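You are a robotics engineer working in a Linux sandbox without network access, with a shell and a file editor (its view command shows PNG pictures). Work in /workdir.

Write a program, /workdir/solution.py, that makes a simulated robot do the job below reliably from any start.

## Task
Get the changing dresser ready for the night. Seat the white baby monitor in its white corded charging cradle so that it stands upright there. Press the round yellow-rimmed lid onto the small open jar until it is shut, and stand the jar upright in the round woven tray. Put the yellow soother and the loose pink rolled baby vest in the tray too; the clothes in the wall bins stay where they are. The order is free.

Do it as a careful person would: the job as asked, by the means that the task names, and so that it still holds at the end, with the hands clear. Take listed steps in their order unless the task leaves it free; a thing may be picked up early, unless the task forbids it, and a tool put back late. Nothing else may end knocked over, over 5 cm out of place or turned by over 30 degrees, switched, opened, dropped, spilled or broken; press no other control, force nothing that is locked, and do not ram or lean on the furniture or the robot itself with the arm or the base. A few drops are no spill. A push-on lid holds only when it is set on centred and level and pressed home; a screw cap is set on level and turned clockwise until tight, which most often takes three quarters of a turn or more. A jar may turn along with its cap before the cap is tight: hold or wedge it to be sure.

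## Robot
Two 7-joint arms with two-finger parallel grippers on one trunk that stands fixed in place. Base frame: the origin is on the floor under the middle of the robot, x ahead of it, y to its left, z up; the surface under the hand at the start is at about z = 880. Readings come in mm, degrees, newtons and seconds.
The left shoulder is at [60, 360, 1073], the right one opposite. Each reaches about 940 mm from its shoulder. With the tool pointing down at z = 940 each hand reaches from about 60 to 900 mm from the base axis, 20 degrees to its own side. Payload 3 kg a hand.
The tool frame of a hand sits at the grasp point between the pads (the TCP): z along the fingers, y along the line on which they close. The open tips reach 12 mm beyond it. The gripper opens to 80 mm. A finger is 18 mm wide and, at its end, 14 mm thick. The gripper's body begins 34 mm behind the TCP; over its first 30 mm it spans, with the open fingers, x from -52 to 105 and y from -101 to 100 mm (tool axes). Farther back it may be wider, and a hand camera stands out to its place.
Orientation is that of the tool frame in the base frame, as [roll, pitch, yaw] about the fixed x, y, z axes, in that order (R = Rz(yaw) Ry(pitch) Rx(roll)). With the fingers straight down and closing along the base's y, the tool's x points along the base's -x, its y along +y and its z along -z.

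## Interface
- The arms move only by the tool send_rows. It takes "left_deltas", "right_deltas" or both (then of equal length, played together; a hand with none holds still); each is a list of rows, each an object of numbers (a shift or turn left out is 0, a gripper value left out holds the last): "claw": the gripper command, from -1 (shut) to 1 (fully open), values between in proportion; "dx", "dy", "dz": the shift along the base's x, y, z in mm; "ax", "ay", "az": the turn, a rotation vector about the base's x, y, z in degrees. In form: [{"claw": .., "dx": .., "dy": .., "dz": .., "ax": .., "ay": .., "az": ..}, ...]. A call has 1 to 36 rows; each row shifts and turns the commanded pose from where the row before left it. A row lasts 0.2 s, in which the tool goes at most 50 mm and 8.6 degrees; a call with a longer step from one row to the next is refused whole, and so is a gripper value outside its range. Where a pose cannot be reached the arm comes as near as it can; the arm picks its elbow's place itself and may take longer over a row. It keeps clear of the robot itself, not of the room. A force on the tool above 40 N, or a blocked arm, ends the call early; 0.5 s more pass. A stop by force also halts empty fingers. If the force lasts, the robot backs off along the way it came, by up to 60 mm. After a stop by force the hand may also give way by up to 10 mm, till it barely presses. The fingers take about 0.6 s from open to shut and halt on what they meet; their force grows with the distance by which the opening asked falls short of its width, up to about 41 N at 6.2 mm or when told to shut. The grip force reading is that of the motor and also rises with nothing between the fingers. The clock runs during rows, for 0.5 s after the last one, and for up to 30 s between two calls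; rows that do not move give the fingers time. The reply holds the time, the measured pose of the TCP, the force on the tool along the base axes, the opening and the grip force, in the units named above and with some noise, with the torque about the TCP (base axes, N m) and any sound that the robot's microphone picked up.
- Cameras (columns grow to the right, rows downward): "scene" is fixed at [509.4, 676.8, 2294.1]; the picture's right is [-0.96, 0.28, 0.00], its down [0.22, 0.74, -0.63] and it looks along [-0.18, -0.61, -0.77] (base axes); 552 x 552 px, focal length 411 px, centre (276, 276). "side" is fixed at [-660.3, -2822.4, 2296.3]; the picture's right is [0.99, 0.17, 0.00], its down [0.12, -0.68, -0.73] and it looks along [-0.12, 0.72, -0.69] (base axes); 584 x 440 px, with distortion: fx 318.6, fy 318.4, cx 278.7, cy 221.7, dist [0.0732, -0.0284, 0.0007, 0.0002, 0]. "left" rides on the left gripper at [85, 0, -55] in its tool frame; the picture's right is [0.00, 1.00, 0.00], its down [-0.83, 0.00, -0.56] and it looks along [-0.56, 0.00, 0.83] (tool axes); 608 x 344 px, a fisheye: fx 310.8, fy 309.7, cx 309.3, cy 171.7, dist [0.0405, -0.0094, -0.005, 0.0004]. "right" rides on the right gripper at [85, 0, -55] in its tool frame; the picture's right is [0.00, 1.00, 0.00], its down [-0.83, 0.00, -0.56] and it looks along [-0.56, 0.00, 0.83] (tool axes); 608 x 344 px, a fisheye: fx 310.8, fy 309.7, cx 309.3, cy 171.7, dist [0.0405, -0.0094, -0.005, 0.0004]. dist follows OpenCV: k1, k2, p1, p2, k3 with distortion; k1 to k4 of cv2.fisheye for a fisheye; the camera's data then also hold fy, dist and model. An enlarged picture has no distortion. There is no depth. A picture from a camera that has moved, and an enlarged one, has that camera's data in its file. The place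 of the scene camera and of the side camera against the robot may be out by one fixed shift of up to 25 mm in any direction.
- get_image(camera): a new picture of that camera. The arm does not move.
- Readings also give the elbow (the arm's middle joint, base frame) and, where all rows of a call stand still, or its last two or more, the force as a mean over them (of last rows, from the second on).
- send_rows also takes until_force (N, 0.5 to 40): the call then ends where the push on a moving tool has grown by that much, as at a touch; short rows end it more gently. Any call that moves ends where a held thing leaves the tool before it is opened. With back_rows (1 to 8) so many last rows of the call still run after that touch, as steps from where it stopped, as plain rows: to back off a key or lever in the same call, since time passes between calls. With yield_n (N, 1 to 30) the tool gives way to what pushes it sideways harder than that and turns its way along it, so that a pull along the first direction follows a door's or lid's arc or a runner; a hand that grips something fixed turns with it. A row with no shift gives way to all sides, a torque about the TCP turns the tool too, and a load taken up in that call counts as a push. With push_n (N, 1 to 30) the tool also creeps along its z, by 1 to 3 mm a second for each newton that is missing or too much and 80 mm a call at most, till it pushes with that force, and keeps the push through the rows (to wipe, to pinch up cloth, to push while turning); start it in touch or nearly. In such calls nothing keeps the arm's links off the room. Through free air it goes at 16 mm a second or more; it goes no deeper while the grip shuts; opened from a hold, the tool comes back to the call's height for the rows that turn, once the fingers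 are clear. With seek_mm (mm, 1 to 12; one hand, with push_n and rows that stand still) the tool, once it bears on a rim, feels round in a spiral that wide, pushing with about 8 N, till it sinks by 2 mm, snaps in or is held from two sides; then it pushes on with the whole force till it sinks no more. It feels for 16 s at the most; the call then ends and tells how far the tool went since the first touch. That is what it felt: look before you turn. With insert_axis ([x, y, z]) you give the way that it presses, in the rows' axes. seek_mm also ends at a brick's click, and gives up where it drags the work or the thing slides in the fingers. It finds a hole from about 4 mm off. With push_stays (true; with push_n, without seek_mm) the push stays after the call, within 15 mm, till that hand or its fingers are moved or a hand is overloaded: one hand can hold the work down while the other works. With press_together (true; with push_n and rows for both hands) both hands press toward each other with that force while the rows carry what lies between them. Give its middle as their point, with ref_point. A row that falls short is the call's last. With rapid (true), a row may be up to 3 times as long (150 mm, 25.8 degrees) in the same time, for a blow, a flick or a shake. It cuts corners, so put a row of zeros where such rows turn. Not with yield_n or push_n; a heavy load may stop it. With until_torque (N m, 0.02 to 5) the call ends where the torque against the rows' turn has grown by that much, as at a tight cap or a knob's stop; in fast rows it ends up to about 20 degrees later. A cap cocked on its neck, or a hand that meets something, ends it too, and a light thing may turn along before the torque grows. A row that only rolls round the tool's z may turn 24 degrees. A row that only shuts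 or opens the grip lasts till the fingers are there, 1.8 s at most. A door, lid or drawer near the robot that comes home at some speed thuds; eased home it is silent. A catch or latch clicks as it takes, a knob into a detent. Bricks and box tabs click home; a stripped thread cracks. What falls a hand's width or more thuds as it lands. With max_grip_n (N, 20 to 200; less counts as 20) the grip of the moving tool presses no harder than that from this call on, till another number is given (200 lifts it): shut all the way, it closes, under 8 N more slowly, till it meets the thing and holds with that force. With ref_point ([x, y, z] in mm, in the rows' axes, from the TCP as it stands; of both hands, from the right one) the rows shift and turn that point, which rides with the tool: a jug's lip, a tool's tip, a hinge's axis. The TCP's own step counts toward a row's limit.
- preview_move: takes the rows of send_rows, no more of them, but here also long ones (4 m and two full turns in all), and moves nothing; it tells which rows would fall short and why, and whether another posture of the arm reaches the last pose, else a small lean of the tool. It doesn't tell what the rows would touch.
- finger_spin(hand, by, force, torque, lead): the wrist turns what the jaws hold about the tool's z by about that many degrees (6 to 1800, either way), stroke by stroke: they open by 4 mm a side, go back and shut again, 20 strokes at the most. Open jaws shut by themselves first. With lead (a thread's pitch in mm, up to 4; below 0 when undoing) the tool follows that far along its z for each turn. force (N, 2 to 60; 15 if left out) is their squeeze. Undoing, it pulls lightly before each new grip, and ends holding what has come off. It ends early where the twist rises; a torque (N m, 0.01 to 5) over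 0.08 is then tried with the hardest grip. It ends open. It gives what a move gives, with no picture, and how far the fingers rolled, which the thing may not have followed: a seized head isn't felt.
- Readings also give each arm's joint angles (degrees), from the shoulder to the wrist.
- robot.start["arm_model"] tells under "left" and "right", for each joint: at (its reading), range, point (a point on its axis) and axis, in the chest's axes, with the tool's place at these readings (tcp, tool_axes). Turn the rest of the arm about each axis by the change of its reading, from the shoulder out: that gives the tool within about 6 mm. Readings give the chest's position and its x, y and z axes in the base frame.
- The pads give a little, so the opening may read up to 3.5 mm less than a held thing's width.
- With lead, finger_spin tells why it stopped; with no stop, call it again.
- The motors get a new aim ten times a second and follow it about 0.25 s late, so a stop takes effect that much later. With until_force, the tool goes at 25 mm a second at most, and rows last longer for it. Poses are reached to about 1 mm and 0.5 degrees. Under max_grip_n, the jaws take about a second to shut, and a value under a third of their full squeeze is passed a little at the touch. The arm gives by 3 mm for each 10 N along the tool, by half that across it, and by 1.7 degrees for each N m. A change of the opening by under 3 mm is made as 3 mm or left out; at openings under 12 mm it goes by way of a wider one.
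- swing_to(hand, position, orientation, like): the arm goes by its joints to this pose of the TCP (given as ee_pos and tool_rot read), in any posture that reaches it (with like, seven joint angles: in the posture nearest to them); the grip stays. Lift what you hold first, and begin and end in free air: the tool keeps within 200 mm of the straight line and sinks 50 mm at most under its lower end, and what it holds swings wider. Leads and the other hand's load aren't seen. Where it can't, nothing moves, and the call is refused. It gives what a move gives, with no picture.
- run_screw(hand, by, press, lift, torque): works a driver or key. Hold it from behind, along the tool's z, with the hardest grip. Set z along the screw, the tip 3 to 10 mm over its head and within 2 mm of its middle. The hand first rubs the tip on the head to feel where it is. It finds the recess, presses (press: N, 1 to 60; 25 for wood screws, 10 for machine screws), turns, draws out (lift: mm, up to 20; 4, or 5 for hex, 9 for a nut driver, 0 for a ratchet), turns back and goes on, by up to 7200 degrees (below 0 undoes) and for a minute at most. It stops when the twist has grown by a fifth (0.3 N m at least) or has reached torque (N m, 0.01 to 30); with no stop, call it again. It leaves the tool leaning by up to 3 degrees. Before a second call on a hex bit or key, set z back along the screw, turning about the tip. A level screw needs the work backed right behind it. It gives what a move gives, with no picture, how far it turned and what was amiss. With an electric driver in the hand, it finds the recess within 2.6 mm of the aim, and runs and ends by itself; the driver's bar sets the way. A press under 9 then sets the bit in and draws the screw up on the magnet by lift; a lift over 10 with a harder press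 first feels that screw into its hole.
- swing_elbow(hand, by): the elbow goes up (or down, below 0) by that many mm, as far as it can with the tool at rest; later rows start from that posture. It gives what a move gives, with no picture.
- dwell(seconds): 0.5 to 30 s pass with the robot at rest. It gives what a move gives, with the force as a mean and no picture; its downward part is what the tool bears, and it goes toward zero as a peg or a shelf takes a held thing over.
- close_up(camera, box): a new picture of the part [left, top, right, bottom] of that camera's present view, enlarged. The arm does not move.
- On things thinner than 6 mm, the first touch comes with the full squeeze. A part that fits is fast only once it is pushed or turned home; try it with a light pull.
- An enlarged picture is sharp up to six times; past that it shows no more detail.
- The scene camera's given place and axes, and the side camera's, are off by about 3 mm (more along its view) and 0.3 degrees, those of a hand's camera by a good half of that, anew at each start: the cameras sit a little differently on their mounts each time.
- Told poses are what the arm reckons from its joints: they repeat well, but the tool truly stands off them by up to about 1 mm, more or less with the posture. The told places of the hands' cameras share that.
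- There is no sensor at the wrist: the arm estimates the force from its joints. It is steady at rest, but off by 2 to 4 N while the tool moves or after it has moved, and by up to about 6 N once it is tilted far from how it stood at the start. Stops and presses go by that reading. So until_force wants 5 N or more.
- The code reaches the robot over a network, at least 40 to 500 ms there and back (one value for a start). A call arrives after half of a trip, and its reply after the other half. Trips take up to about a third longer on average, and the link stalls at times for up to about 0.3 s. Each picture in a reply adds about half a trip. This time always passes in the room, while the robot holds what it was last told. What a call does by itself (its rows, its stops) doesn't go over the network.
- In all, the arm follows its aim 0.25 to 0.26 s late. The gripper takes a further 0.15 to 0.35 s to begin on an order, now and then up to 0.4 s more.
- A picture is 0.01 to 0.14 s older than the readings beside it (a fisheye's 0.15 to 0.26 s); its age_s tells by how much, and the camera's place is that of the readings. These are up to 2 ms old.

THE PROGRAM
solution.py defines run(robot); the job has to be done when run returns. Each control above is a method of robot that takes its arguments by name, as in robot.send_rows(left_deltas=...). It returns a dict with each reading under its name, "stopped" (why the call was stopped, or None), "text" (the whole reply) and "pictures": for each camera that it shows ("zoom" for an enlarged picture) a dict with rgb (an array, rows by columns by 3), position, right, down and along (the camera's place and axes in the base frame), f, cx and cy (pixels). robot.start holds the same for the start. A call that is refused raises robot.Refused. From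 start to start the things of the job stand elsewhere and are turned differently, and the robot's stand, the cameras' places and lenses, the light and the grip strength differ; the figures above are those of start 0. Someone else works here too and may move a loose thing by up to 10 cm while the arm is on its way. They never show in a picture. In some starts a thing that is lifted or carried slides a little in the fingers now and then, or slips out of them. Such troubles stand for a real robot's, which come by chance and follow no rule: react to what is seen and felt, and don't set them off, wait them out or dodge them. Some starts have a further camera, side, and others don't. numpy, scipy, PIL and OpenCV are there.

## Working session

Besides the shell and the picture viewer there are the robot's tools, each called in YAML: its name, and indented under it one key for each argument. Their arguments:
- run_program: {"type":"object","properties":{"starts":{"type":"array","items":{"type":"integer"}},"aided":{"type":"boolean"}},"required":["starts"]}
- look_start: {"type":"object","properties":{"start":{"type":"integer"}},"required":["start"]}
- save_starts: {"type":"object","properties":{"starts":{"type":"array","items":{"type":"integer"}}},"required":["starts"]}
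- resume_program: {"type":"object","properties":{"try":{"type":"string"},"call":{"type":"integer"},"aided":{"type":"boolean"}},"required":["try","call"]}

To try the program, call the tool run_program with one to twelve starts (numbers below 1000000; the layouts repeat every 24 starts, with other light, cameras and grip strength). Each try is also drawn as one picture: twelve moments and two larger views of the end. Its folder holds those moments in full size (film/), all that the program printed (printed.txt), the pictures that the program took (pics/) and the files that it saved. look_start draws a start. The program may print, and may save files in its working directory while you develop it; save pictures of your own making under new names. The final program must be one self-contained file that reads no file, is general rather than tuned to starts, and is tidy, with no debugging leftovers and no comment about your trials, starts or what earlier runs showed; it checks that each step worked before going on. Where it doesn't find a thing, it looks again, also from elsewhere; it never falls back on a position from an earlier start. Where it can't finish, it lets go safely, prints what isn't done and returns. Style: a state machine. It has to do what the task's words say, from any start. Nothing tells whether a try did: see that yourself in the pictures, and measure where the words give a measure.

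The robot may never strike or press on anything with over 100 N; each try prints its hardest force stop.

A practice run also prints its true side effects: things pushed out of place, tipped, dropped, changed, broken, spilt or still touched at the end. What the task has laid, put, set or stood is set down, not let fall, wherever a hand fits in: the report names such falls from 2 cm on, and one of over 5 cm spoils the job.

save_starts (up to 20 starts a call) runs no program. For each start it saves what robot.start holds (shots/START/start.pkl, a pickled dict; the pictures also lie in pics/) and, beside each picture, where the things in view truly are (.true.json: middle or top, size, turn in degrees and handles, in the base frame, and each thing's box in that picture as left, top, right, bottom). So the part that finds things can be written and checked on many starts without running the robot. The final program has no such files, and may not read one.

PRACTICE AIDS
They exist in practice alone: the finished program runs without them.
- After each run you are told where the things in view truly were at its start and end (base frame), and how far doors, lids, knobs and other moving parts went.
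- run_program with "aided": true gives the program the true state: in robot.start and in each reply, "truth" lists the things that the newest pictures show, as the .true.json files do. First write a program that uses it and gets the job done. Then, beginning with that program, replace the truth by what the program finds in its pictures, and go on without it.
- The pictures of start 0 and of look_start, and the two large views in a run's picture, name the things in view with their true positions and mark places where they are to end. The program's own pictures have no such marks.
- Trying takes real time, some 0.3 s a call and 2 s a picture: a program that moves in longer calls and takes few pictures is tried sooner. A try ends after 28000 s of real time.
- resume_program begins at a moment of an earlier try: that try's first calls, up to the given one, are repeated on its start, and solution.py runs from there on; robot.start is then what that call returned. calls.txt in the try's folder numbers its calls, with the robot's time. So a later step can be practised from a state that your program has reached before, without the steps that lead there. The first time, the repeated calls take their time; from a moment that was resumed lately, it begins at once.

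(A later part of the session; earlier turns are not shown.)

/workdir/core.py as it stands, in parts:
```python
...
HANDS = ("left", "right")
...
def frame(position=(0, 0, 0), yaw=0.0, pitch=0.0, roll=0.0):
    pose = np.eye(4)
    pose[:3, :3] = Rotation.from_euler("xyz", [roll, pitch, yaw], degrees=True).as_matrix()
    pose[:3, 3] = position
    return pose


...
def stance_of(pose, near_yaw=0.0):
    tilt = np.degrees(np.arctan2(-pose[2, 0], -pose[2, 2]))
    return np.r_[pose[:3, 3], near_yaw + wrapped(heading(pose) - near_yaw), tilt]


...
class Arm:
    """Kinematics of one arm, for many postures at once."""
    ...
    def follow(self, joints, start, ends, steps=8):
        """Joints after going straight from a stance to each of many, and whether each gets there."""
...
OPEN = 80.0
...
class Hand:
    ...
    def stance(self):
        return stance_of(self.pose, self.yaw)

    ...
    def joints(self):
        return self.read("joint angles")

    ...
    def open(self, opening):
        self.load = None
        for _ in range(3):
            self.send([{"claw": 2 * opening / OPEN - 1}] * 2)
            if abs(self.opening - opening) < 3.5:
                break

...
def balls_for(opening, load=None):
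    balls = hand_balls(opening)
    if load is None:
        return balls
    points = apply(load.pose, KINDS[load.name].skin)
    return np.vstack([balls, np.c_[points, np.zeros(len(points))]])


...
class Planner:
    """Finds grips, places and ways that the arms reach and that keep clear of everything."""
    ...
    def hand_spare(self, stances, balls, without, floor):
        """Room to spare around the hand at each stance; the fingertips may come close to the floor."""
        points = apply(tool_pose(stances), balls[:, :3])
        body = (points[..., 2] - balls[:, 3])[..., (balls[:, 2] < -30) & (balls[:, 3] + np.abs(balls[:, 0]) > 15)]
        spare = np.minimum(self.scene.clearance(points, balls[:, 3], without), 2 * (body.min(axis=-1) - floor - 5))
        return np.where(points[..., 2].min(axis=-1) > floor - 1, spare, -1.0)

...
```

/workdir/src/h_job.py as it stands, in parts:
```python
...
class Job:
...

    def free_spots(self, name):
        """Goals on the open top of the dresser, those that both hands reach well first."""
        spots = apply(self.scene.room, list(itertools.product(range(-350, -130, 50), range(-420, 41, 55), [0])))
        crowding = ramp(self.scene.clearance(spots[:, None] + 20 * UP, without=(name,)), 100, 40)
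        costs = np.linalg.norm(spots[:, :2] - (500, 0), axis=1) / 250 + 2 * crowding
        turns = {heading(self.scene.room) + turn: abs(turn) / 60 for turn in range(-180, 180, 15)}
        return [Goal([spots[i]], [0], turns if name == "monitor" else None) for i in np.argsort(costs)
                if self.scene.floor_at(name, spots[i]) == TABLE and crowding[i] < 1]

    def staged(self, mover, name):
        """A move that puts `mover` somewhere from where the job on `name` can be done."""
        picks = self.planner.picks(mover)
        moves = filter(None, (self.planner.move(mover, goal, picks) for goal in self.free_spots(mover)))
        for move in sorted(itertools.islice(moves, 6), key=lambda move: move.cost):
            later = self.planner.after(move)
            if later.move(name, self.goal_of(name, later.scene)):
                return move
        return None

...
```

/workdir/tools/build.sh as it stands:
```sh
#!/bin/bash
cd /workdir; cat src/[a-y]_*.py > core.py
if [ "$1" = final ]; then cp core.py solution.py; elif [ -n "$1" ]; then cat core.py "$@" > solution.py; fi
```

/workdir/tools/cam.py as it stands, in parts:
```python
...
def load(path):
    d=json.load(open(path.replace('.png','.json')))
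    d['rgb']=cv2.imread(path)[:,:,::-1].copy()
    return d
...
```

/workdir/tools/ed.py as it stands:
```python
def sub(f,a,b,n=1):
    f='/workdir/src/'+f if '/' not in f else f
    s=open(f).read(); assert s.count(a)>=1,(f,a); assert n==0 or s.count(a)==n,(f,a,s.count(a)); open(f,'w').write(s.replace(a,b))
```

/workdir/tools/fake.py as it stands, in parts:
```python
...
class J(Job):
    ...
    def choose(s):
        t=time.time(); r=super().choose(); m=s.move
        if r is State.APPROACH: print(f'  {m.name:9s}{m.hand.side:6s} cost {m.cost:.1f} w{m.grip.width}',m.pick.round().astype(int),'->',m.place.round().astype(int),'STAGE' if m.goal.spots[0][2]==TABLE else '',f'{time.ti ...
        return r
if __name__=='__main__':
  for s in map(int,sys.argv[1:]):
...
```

```bash
cd /workdir; wc -l src/*; cat > tools/ikcheck.py <<'E'
import sys,re,pickle; sys.path[:0]=['/workdir','/workdir/tools']
from core import *
st=pickle.load(open('/workdir/shots/0/start.pkl','rb')); chest=frame(st['chest position'])
for run in('003','004'):
  for h in HANDS:
    arm=Arm(st['arm_model'][h],chest); j=np.array(st[h+'_joint angles']); a=stance_of(frame(st[h+'_ee_pos'],*st[h+'_tool_rot'][::-1])); jm=j
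    for l in open(f'/workdir/runs/{run}_start0/printed.txt'):
        m=re.match(r'go '+h+r' .*?-> (\[.*?\]) (\[.*?\]) .* J (\[.*?\])',l)
        if not m: continue
        p,r,J=[np.array(eval(x)) for x in m.groups()]; b=stance_of(frame(p,*r[::-1]),a[3])
        j1,ok=arm.follow(j,a,b[None]); jm=arm.follow(jm,a,b[None])[0][0]
        if np.abs(b-a).max()>40: print(h,b.round(),J,(j1[0]-J).round(),ok,'cum',(jm-J).round()[[0,2]])
        j,a=J,b
E
cd tools; python3 ikcheck.py
```

```text
  127 src/a_head.py
  130 src/b_things.py
  229 src/c_vision.py
   83 src/d_body.py
  169 src/e_scene.py
  130 src/f_hand.py
  183 src/g_plan.py
  308 src/h_job.py
 1359 total
left [ 527.  131. 1123.  -25.   20.] [ 17.6 -16.5   8.3 135.    2.9  41.4  -1. ] [ 0. -0. -0.  0.  0.  0. -0.] [ True] cum [ 0. -0.]
left [ 698.  198. 1063.   -0.   20.] [ 10.2  10.7   5.  112.1  -9.5  38.3  21.4] [ 0. -0. -0. -0. -0.  0.  0.] [ True] cum [ 0. -0.]
left [ 741.  315. 1051.  -50.   25.] [-12.2  17.3  14.  104.6  21.7  44.  -63.5] [-0. -0. -0.  0.  0. -0. -0.] [ True] cum [ 0. -0.]
left [ 442.  297. 1011.    0.   20.] [-10.  -34.2  24.5 165.7  19.8  27.6  -3. ] [-0. -0.  0.  0.  0.  0. -0.] [ True] cum [ 0. -0.]
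left [417. 156. 992.   0.  20.] [ -7.5 -31.   45.3 161.1  21.4  26.6  19. ] [ 1.  0. -1.  0. -0. -0.  0.] [ True] cum [ 1. -1.]
left [ 504.  158. 1018.   -0.  -21.] [-18.5   5.3  40.9 119.1   4.8  75.7  20.8] [-1.  0.  1. -0. -1.  0.  1.] [ True] cum [-0.  0.]
left [ 3.990e+02  3.000e+02  1.149e+03 -0.000e+00  1.000e+00] [-19.1 -43.6  22.7 143.3  16.   77.8  -5.5] [-0. -0.  0.  0. -0.  0.  0.] [ True] cum [-0.  0.]
right [ 382. -174.  990.   -0.   20.] [ 14.4 -33.5  21.6 168.5   1.3  26.3  33.4] [ 0. -0. -0. -0. -0.  0.  0.] [ True] cum [ 0. -0.]
right [ 387. -261.  998.   -0.   20.] [ 20.9 -41.3  -4.8 173.7 -18.1  29.4  31.2] [-10.  -1.  14.  -4.  17.  -1. -11.] [False] cum [-9. 14.]
right [ 451. -252. 1117.   -0.   20.] [ 23.3 -37.7  -5.8 152.8 -13.2  46.5  25.7] [ 1. -0. -1. -0. -1.  0.  1.] [ True] cum [-13.  13.]
right [ 399. -199. 1199.   -0.   50.] [ 18.1 -58.3  11.2 163.5 -23.9  31.1  43.6] [-0. -0.  0.  0.  1. -0. -0.] [ True] cum [-9.  9.]
left [ 430.  150. 1100.    0.    0.] [ 16.3 -23.2  12.1 137.9   5.2  64.8  25.3] [ 0.  0. -0. -0. -0.  0.  0.] [ True] cum [ 0. -0.]
left [ 430.  150. 1101.   90.   -0.] [  1.1 -25.1  25.7 137.4  11.6  66.1 109.8] [ 0. -0. -0.  0. -0. -0.  0.] [ True] cum [ 0. -0.]
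left [ 496.  157. 1020.   -0.   -0.] [  9.3  -8.   15.4 135.4   2.8  52.3  22.6] [ 0.  0. -0.  0. -0.  0.  0.] [ True] cum [ 1. -1.]
left [496. 158. 950.  -0.   0.] [  9.1  -1.2  15.9 139.8   0.5  41.3  24.5] [-0. -0. -0. -0. -0.  0.  0.] [ True] cum [ 1. -1.]
left [495. 157. 900.  -0.   0.] [  9.2   5.3  15.5 141.2  -2.5  33.6  26.8] [-0. -0.  0.  0. -0.  0.  0.] [ True] cum [ 1. -1.]
left [496. 157. 959.  -0.  -0.] [  9.2  -2.   15.8 138.9   1.   43.4  24.3] [-0.  0.  0.  0.  0. -0. -0.] [ True] cum [ 0. -0.]
left [592. 296. 960.  -0.   0.] [  0.2   6.3   6.8 128.3  -1.2  45.5   7.8] [-0. -0.  0.  0.  0. -0. -0.] [ True] cum [ 0. -0.]
left [522. 294. 954.  -0.  -0.] [  0.8  -3.7   7.3 141.9   0.3  42.1   7.9] [-0.  0.  0.  0.  0. -0. -0.] [ True] cum [ 0. -0.]
left [523. 296. 979.   0.   0.] [  0.9  -6.5   7.  141.    1.2  45.2   7.2] [-0.  0.  0. -0. -0. -0.  0.] [ True] cum [ 0. -0.]
left [522. 295. 904.   0.   0.] [  1.    2.6   7.  143.8  -0.5  33.4   8.5] [-0.  0.  0. -0. -0.  0.  0.] [ True] cum [-0.  0.]
left [ 521.  295. 1061.    0.    0.] [  1.3 -13.5   6.4 135.2   1.8  57.9   6.7] [-0.  0.  0. -0. -0.  0.  0.] [ True] cum [-0.  0.]
left [ 617.   91. 1067.  -25.   45.] [ 11.    2.3  12.1 135.9 -17.4  -3.1  15.5] [-2.  0.  2.  0.  3. -0. -3.] [ True] cum [-2.  2.]
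left [679.  60. 978. -25.  45.] [ 28.8  22.8  -8.1 121.9 -28.5 -10.9  27.8] [ 1. -0. -1. -0. -1.  0.  1.] [ True] cum [ 1. -1.]
left [ 680.   61. 1023.  -25.   45.] [ 19.4  17.5   2.2 121.7 -28.4  -4.7  25.6] [ 1.  0. -1. -0. -0.  0.  0.] [ True] cum [ 1. -1.]
left [ 754.  197. 1021.   -3.   45.] [ 28.5  21.6 -19.9 115.5 -31.9  -0.6  41.5] [ 1.  0. -1.  1.  4. -0. -3.] [ True] cum [ 1. -1.]
left [ 845.  197. 1024.   -3.   45.] [ 14.2  34.   -4.8  94.6 -22.9   7.2  29.7] [ 0. -0. -0. -0. -1.  0.  0.] [ True] cum [ 2. -2.]
left [ 781.  201. 1068.   -3.   45.] [ 19.2  20.3  -9.5 109.3 -26.    6.4  33. ] [-1. -0.  1.  0. -0. -0. -0.] [ True] cum [ 1. -1.]
left [ 599.  200. 1100.   -0.   15.] [ 15.9  -5.7   1.5 125.1  -5.5  46.2  20.4] [ 1.  0. -1. -0. -0.  0.  0.] [ True] cum [ 3. -3.]
left [ 350.  450. 1150.    0.   -0.] [  2.5 -49.2 -14.7 147.8 -11.3  80.7  -5.2] [ 1. -0. -0. -0. -0.  0.  0.] [ True] cum [ 3. -2.]
right [ 430. -129. 1130.   90.   50.] [ 43.7 -32.  -23.3 148.8  46.4  49.9 -96.2] [ 9. -3. -8.  1. -6. -4.  4.] [ True] cum [ 9. -8.]
right [ 400. -301. 1131.   -0.    0.] [ -3.7 -39.7  11.  145.8   7.5  73.5   2.9] [-5. -1.  4. -0.  3.  0. -3.] [ True] cum [ 0. -0.]
right [ 445. -174.  970.   90.   -0.] [ 18.1 -11.7   7.9 148.2   2.3  43.7 -66.1] [-0. -0.  0.  0.  0. -0. -0.] [ True] cum [-0.  0.]
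right [ 445. -174.  901.   90.    0.] [ 17.6  -2.6   8.2 151.2   0.8  31.1 -64.9] [ 0.  0.  0. -0.  0.  0. -0.] [ True] cum [-0.  0.]
right [ 444. -174.  964.   90.    0.] [ 18.  -11.4   7.9 149.    2.4  42.1 -66. ] [-0. -0.  0. -0.  0.  0. -0.] [ True] cum [-0.  0.]
right [ 631. -190.  965.   -0.   -0.] [ 13.7  14.9   3.  115.2  -1.2  50.   17.5] [-1.  0.  1.  0. -0. -0.  0.] [ True] cum [-1.  1.]
right [ 630. -191.  919.    0.   -0.] [ 13.8  19.    2.9 117.   -1.6  44.1  17.6] [-0. -0.  0.  0.  0. -0. -0.] [ True] cum [-1.  1.]
right [ 630. -190.  999.    0.   -0.] [ 13.6  12.3   3.2 113.6  -1.   54.3  17.3] [-0.  0.  0. -0.  0. -0. -0.] [ True] cum [-1.  1.]
right [ 450. -262.  986.   -4.   -0.] [ 12.  -18.1   2.1 151.9   1.4  46.2  17.2] [ 0. -0. -0. -0. -1.  0.  0.] [ True] cum [-1.  1.]
right [ 450. -261.  905.   -4.    0.] [ 11.7  -7.    2.7 155.7   0.8  31.   17.8] [ 0.  0. -0. -0. -0.  0.  0.] [ True] cum [-1.  0.]
right [ 450. -261.  969.   -4.    0.] [ 11.7 -16.3   2.6 153.1   1.1  43.   17.6] [ 0. -0. -0. -0. -0.  0.  0.] [ True] cum [-0.  0.]
right [ 630. -310.  970.    0.   -0.] [  6.9  11.   -1.9 120.1   0.2  49.    4.7] [ 0.  0. -0. -0.  0.  0. -0.] [ True] cum [-0. -0.]
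right [ 629. -310.  924.    0.    0.] [  6.8  15.1  -1.8 122.    0.4  43.    4.6] [ 0. -0.  0.  0.  0. -0. -0.] [ True] cum [ 0. -0.]
right [ 630. -310. 1000.    0.    0.] [ 6.800e+00  8.500e+00 -1.800e+00  1.187e+02  1.000e-01  5.280e+01
  4.800e+00] [-0.  0. -0. -0.  0.  0. -0.] [ True] cum [ 0. -0.]
right [ 560. -250. 1119.    0.    0.] [ 10.4  -8.1   2.  120.8   0.   67.3  12.3] [ 0. -0. -0. -0.  0. -0. -0.] [ True] cum [ 0. -0.]
```

```bash
cd /workdir; python3 - <<'E'
import sys; sys.path.insert(0,'tools')
from ed import sub
sub('h_job.py','''    def free_spots(self, name):''','''    def free_spots(self, name, most_turn=180):''')
sub('h_job.py','''abs(turn) / 60 for turn in range(-180, 180, 15)}''','''abs(turn) / 60 for turn in range(-most_turn, most_turn + 1, 15)}''')
sub('h_job.py','''for goal in self.free_spots(mover)))''','''for goal in self.free_spots(mover, 90)))''')
sub('/workdir/tools/fake.py','''f'{time.time()-t:.1f}s')''','''f'{time.time()-t:.1f}s',m.hand.joints.round().astype(int))''')
sub('/workdir/tools/fake.py','''if __name__''','''_route=Planner.route
def route(s,hand,end,without=()):
    try: return _route(s,hand,end,without)
    except Setback:
        b=balls_for(hand.opening if hand.load else OPEN,hand.load); w=(hand.load.name,) if hand.load else ()
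        print('   noroute',hand.side,hand.stance.round(),end.round(),hand.joints.round(),s.hand_spare(np.array([hand.stance,end]),b,w,877).round(),hand.arm.follow(hand.joints,hand.stance,end[None])); raise
Planner.route=route
if __name__''')
E
tools/build.sh; cd tools; (python3 fake.py $(seq 0 11) > /tmp/f1.txt 2>&1 & python3 fake.py $(seq 12 23) > /tmp/f2.txt 2>&1; wait); cat /tmp/f1.txt /tmp/f2.txt | cut -c1-170
```

```text
Still running in the background as job /tmp/bash_jobs.1000/4c6ad0fa7d60 (pid 2069).
```

```bash
ls /tmp/bash_jobs.1000/4c6ad0fa7d60; cat /tmp/bash_jobs.1000/4c6ad0fa7d60/rc; ps aux | grep fake.py | head; cat /tmp/f1.txt /tmp/f2.txt | cut -c1-170 | head -150
```

```text
pid
stderr
stdout
waiter
agent     2209  0.0  0.0   4320  2660 ?        S    13:06   0:00 grep fake.py
start 0
  lid      left   cost 1.1 w71 [496 157 893 -45   0] -> [522 295 936 -45   0]  0.2s [ 13 -16   7 112   4  91  16]
  vest     right  cost 2.9 w48 [ 450 -261  904   -4    0] -> [ 676 -252  910   -4    0]  0.2s [ -1 -64 -14 142 -13 101 -10]
  soother  right  cost 2.2 w16 [ 445 -174  901    7    0] -> [ 601 -252  907    7    0]  2.1s [ 12 -21   6 117   5  91  21]
  shut jar right  cost 2.7 w62 [522 295 910  15  15] -> [ 659 -325  916   75   15]  1.7s [ 10 -21   7 117   5  91  20]
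  monitor  left   cost 5.6 w66 [680  60 977 -25  45] -> [ 848  197 1005   -3   45]  0.9s [  0 -64 -14 142 -13 101  -9]
  sim 144s calls 72 pics 44 cpu 11
start 1
  lid      right  cost 1.4 w71 [343 164 893  30   0] -> [539  85 936  30   0]  0.2s [ -4 -64 -13 142 -12 101 -12]
  vest     right  cost 1.9 w48 [ 342 -106  904  -23    0] -> [ 593 -306  910  -23    0]  1.1s [-12 -49  25 132  20 101   7]
  soother  right  cost 2.7 w16 [454  22 901  38   0] -> [ 593 -372  907   58    0]  2.4s [-109   50  153  133  -14   98   53]
   noroute right [ 593. -372.  977.   54.    0.] [ 314. -206. 1220.   -0.   -8.] [-112.  -13.  109.  128.   16.   49.  -67.] [ 24. 100.] (array([[-123.50245983,   45.5682
          -7.43389761,   96.23078977,   44.09410589]]), array([False]))
SURVEY: there is no clear way
  shut jar right  cost 3.6 w62 [539  85 910  93  15] -> [ 661 -379  916   -7   15]  3.1s [-160   70  158  141  -22  107    6]
  monitor  left   cost 3.8 w66 [627 -64 977   7  45] -> [ 485  -32  977 -120   45] STAGE 0.6s [ 13 -68 -20 141 -19 105   0]
  monitor  right  cost 3.2 w34 [480 -29 974 -30  40] -> [485 -26 974 -90  40] STAGE 0.7s [-31 -61   1 142   1  99 -31]
  monitor  right  cost 4.4 w66 [485 -32 977   0  45] -> [ 693  221 1005    0   45]  0.1s [-24 -54  31 132  25 105   0]
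  sim 219s calls 101 pics 60 cpu 23
start 2
  lid      right  cost 1.3 w71 [355  68 893  15   0] -> [567  52 936  15   0]  0.1s [  1 -64 -15 142 -14 102  -9]
  vest     left   cost 2.4 w48 [ 329 -323  904  -85    0] -> [ 573 -243  910  -25    0]  0.3s [ 14 -68 -20 141 -19 105   1]
  soother  right  cost 2.9 w16 [ 360 -124  901    3    0] -> [ 573 -309  907   63    0]  3.9s [ -9 -63 -10 142  -9 100 -15]
  shut jar right  cost 2.8 w62 [567  52 910   1  15] -> [ 641 -316  916    1   15]  3.0s [-16 -55  16 138  13 104   1]
  monitor  left   cost 2.8 w34 [ 458  187  974 -137   40] -> [496  30 974 -96  40] STAGE 0.6s [ 24 -72 -23 140 -23 108   9]
  monitor  left   cost 5.5 w66 [495  24 977  -6  45] -> [ 709   93 1005   -6   45]  0.1s [ 86 -36 -32 124 -12  92  53]
  sim 183s calls 87 pics 52 cpu 18
start 3
  monitor  left   cost 6.0 w66 [483 251 977 -58  45] -> [ 685  181 1005   -2   45]  0.1s [ 20 -40  10 132  10  95  26]
  lid      right  cost 2.2 w71 [333 135 893 -60   0] -> [342 230 936  40   0]  0.1s [ -4 -63 -13 142 -12 101 -12]
   noroute left [ 308.  166. 1220.   -2.   -8.] [ 250.  470. 1230.    0.    0.] [ 158.   53. -145.  130.   28.  105.    2.] [100. 100.] (array([[ 126.41270801,   63.75449
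          10.32146018,  100.12400985,  -46.63478531]]), array([False]))
APPROACH: there is no clear way
  lid      right  cost 2.2 w71 [333 135 893 -60   0] -> [342 230 936  40   0]  0.1s [ -4 -63 -13 142 -12 101 -12]
   noroute left [ 308.  166. 1220.   -2.   -8.] [ 250.  470. 1230.    0.    0.] [ 158.   53. -145.  130.   28.  105.    2.] [100. 100.] (array([[ 126.41261967,   63.75450
          10.32149964,  100.12402505,  -46.63484632]]), array([False]))
APPROACH: there is no clear way
  lid      right  cost 2.2 w71 [333 135 893 -60   0] -> [342 230 936  40   0]  0.1s [ -4 -63 -13 142 -12 101 -12]
   noroute left [ 308.  166. 1220.   -2.   -8.] [ 250.  470. 1230.    0.    0.] [ 158.   53. -145.  130.   28.  105.    2.] [100. 100.] (array([[ 126.41261967,   63.75450
          10.32149964,  100.12402505,  -46.63484632]]), array([False]))
APPROACH: there is no clear way
  lid      right  cost 2.2 w71 [333 135 893 -60   0] -> [342 230 936  40   0]  0.1s [ -4 -63 -13 142 -12 101 -12]
   noroute left [ 308.  166. 1220.   -2.   -8.] [ 250.  470. 1230.    0.    0.] [ 158.   53. -145.  130.   28.  105.    2.] [100. 100.] (array([[ 126.41261967,   63.75450
          10.32149964,  100.12402505,  -46.63484632]]), array([False]))
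APPROACH: there is no clear way
  lid      right  cost 2.2 w71 [333 135 893 -60   0] -> [342 230 936  40   0]  0.1s [ -4 -63 -13 142 -12 101 -12]
   noroute left [ 308.  166. 1220.   -2.   -8.] [ 250.  470. 1230.    0.    0.] [ 158.   53. -145.  130.   28.  105.    2.] [100. 100.] (array([[ 126.41261967,   63.75450
          10.32149964,  100.12402505,  -46.63484632]]), array([False]))
APPROACH: there is no clear way
  lid      right  cost 2.2 w71 [333 135 893 -60   0] -> [342 230 936  40   0]  0.1s [ -4 -63 -13 142 -12 101 -12]
   noroute left [ 308.  166. 1220.   -2.   -8.] [ 250.  470. 1230.    0.    0.] [ 158.   53. -145.  130.   28.  105.    2.] [100. 100.] (array([[ 126.41261967,   63.75450
          10.32149964,  100.12402505,  -46.63484632]]), array([False]))
APPROACH: there is no clear way
  lid      right  cost 2.2 w71 [333 135 893 -60   0] -> [342 230 936  40   0]  0.1s [ -4 -63 -13 142 -12 101 -12]
   noroute left [ 308.  166. 1220.   -2.   -8.] [ 250.  470. 1230.    0.    0.] [ 158.   53. -145.  130.   28.  105.    2.] [100. 100.] (array([[ 126.41261967,   63.75450
          10.32149964,  100.12402505,  -46.63484632]]), array([False]))
APPROACH: there is no clear way
  vest     right  cost 1.7 w48 [301 -66 904 -56   0] -> [ 573 -188  910    4    0]  0.6s [ -4 -63 -13 142 -12 101 -12]
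   noroute left [ 308.  166. 1220.   -2.   -8.] [ 250.  470. 1230.    0.    0.] [ 158.   53. -145.  130.   28.  105.    2.] [100. 100.] (array([[ 126.41261967,   63.75450
          10.32149964,  100.12402505,  -46.63484632]]), array([False]))
APPROACH: there is no clear way
  vest     right  cost 1.7 w48 [301 -66 904 -56   0] -> [ 573 -188  910    4    0]  0.6s [ -4 -63 -13 142 -12 101 -12]
   noroute left [ 308.  166. 1220.   -2.   -8.] [ 250.  470. 1230.    0.    0.] [ 158.   53. -145.  130.   28.  105.    2.] [100. 100.] (array([[ 126.41261967,   63.75450
          10.32149964,  100.12402505,  -46.63484632]]), array([False]))
APPROACH: there is no clear way
  vest     right  cost 1.7 w48 [301 -66 904 -56   0] -> [ 573 -188  910    4    0]  0.6s [ -4 -63 -13 142 -12 101 -12]
   noroute left [ 308.  166. 1220.   -2.   -8.] [ 250.  470. 1230.    0.    0.] [ 158.   53. -145.  130.   28.  105.    2.] [100. 100.] (array([[ 126.41261967,   63.75450
          10.32149964,  100.12402505,  -46.63484632]]), array([False]))
APPROACH: there is no clear way
  vest     right  cost 1.7 w48 [301 -66 904 -56   0] -> [ 573 -188  910    4    0]  0.6s [ -4 -63 -13 142 -12 101 -12]
   noroute left [ 308.  166. 1220.   -2.   -8.] [ 250.  470. 1230.    0.    0.] [ 158.   53. -145.  130.   28.  105.    2.] [100. 100.] (array([[ 126.41261967,   63.75450
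          10.32149964,  100.12402505,  -46.63484632]]), array([False]))
APPROACH: there is no clear way
  vest     right  cost 1.7 w48 [301 -66 904 -56   0] -> [ 573 -188  910    4    0]  0.6s [ -4 -63 -13 142 -12 101 -12]
   noroute left [ 308.  166. 1220.   -2.   -8.] [ 250.  470. 1230.    0.    0.] [ 158.   53. -145.  130.   28.  105.    2.] [100. 100.] (array([[ 126.41261967,   63.75450
          10.32149964,  100.12402505,  -46.63484632]]), array([False]))
APPROACH: there is no clear way
  vest     right  cost 1.7 w48 [301 -66 904 -56   0] -> [ 573 -188  910    4    0]  0.6s [ -4 -63 -13 142 -12 101 -12]
   noroute left [ 308.  166. 1220.   -2.   -8.] [ 250.  470. 1230.    0.    0.] [ 158.   53. -145.  130.   28.  105.    2.] [100. 100.] (array([[ 126.41261967,   63.75450
          10.32149964,  100.12402505,  -46.63484632]]), array([False]))
APPROACH: there is no clear way
  vest     right  cost 1.7 w48 [301 -66 904 -56   0] -> [ 573 -188  910    4    0]  0.6s [ -4 -63 -13 142 -12 101 -12]
   noroute left [ 308.  166. 1220.   -2.   -8.] [ 250.  470. 1230.    0.    0.] [ 158.   53. -145.  130.   28.  105.    2.] [100. 100.] (array([[ 126.41261967,   63.75450
          10.32149964,  100.12402505,  -46.63484632]]), array([False]))
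APPROACH: there is no clear way
  soother  left   cost 1.8 w16 [ 275 -191  901  -58    0] -> [ 573 -188  907    2    0]  0.8s [ 158   53 -145  130   28  105    2]
   UNREACHED left [ 301.   87. 1190.  -15.   -6.] [[ 160.   52. -136.  129.   33.  100.   -1.]]
   UNREACHED left [ 297.   47. 1174.  -21.   -5.] [[ 160.   51. -130.  127.   36.   97.   -3.]]
   noroute left [ 308.  166. 1220.   -2.   -8.] [ 250.  470. 1230.    0.    0.] [ 153.   56. -143.  129.   30.  107.   -1.] [100. 100.] (array([[ 125.53452234,   63.83193
          10.71274193,  100.27700948,  -47.24163563]]), array([False]))
FINISH: there is no clear way
   noroute left [ 308.  166. 1220.   -2.   -8.] [ 250.  470. 1230.    0.    0.] [ 153.   56. -143.  129.   30.  107.   -1.] [100. 100.] (array([[ 125.53452234,   63.83193
          10.71274193,  100.27700948,  -47.24163563]]), array([False]))
FINISH: there is no clear way
   noroute left [ 308.  166. 1220.   -2.   -8.] [ 250.  470. 1230.    0.    0.] [ 153.   56. -143.  129.   30.  107.   -1.] [100. 100.] (array([[ 125.53452234,   63.83193
          10.71274193,  100.27700948,  -47.24163563]]), array([False]))
FINISH: there is no clear way
   noroute left [ 308.  166. 1220.   -2.   -8.] [ 250.  470. 1230.    0.    0.] [ 153.   56. -143.  129.   30.  107.   -1.] [100. 100.] (array([[ 125.53452234,   63.83193
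          10.71274193,  100.27700948,  -47.24163563]]), array([False]))
FINISH: there is no clear way
   noroute left [ 308.  166. 1220.   -2.   -8.] [ 250.  470. 1230.    0.    0.] [ 153.   56. -143.  129.   30.  107.   -1.] [100. 100.] (array([[ 125.53452234,   63.83193
          10.71274193,  100.27700948,  -47.24163563]]), array([False]))
FINISH: there is no clear way
   noroute left [ 308.  166. 1220.   -2.   -8.] [ 250.  470. 1230.    0.    0.] [ 153.   56. -143.  129.   30.  107.   -1.] [100. 100.] (array([[ 125.53452234,   63.83193
          10.71274193,  100.27700948,  -47.24163563]]), array([False]))
FINISH: there is no clear way
   noroute left [ 308.  166. 1220.   -2.   -8.] [ 250.  470. 1230.    0.    0.] [ 153.   56. -143.  129.   30.  107.   -1.] [100. 100.] (array([[ 125.53452234,   63.83193
          10.71274193,  100.27700948,  -47.24163563]]), array([False]))
FINISH: there is no clear way
   noroute left [ 308.  166. 1220.   -2.   -8.] [ 250.  470. 1230.    0.    0.] [ 153.   56. -143.  129.   30.  107.   -1.] [100. 100.] (array([[ 125.53452234,   63.83193
          10.71274193,  100.27700948,  -47.24163563]]), array([False]))
FINISH: there is no clear way
   noroute left [ 308.  166. 1220.   -2.   -8.] [ 250.  470. 1230.    0.    0.] [ 153.   56. -143.  129.   30.  107.   -1.] [100. 100.] (array([[ 125.53452234,   63.83193
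          10.71274193,  100.27700948,  -47.24163563]]), array([False]))
FINISH: there is no clear way
   noroute left [ 308.  166. 1220.   -2.   -8.] [ 250.  470. 1230.    0.    0.] [ 153.   56. -143.  129.   30.  107.   -1.] [100. 100.] (array([[ 125.53452234,   63.83193
          10.71274193,  100.27700948,  -47.24163563]]), array([False]))
FINISH: there is no clear way
   noroute left [ 308.  166. 1220.   -2.   -8.] [ 250.  470. 1230.    0.    0.] [ 153.   56. -143.  129.   30.  107.   -1.] [100. 100.] (array([[ 125.53452234,   63.83193
          10.71274193,  100.27700948,  -47.24163563]]), array([False]))
FINISH: there is no clear way
   noroute left [ 308.  166. 1220.   -2.   -8.] [ 250.  470. 1230.    0.    0.] [ 153.   56. -143.  129.   30.  107.   -1.] [100. 100.] (array([[ 125.53452234,   63.83193
          10.71274193,  100.27700948,  -47.24163563]]), array([False]))
FINISH: there is no clear way
   noroute left [ 308.  166. 1220.   -2.   -8.] [ 250.  470. 1230.    0.    0.] [ 153.   56. -143.  129.   30.  107.   -1.] [100. 100.] (array([[ 125.53452234,   63.83193
          10.71274193,  100.27700948,  -47.24163563]]), array([False]))
FINISH: there is no clear way
   noroute left [ 308.  166. 1220.   -2.   -8.] [ 250.  470. 1230.    0.    0.] [ 153.   56. -143.  129.   30.  107.   -1.] [100. 100.] (array([[ 125.53452234,   63.83193
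          10.71274193,  100.27700948,  -47.24163563]]), array([False]))
FINISH: there is no clear way
   noroute left [ 308.  166. 1220.   -2.   -8.] [ 250.  470. 1230.    0.    0.] [ 153.   56. -143.  129.   30.  107.   -1.] [100. 100.] (array([[ 125.53452234,   63.83193
          10.71274193,  100.27700948,  -47.24163563]]), array([False]))
FINISH: there is no clear way
   noroute left [ 308.  166. 1220.   -2.   -8.] [ 250.  470. 1230.    0.    0.] [ 153.   56. -143.  129.   30.  107.   -1.] [100. 100.] (array([[ 125.53452234,   63.83193
          10.71274193,  100.27700948,  -47.24163563]]), array([False]))
FINISH: there is no clear way
   noroute left [ 308.  166. 1220.   -2.   -8.] [ 250.  470. 1230.    0.    0.] [ 153.   56. -143.  129.   30.  107.   -1.] [100. 100.] (array([[ 125.53452234,   63.83193
          10.71274193,  100.27700948,  -47.24163563]]), array([False]))
FINISH: there is no clear way
   noroute left [ 308.  166. 1220.   -2.   -8.] [ 250.  470. 1230.    0.    0.] [ 153.   56. -143.  129.   30.  107.   -1.] [100. 100.] (array([[ 125.53452234,   63.83193
          10.71274193,  100.27700948,  -47.24163563]]), array([False]))
FINISH: there is no clear way
   noroute left [ 308.  166. 1220.   -2.   -8.] [ 250.  470. 1230.    0.    0.] [ 153.   56. -143.  129.   30.  107.   -1.] [100. 100.] (array([[ 125.53452234,   63.83193
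          10.71274193,  100.27700948,  -47.24163563]]), array([False]))
FINISH: there is no clear way
   noroute left [ 308.  166. 1220.   -2.   -8.] [ 250.  470. 1230.    0.    0.] [ 153.   56. -143.  129.   30.  107.   -1.] [100. 100.] (array([[ 125.53452234,   63.83193
          10.71274193,  100.27700948,  -47.24163563]]), array([False]))
FINISH: there is no clear way
   noroute left [ 308.  166. 1220.   -2.   -8.] [ 250.  470. 1230.    0.    0.] [ 153.   56. -143.  129.   30.  107.   -1.] [100. 100.] (array([[ 125.53452234,   63.83193
          10.71274193,  100.27700948,  -47.24163563]]), array([False]))cat: /tmp/bash_jobs.1000/4c6ad0fa7d60/rc: No such file or directory
```

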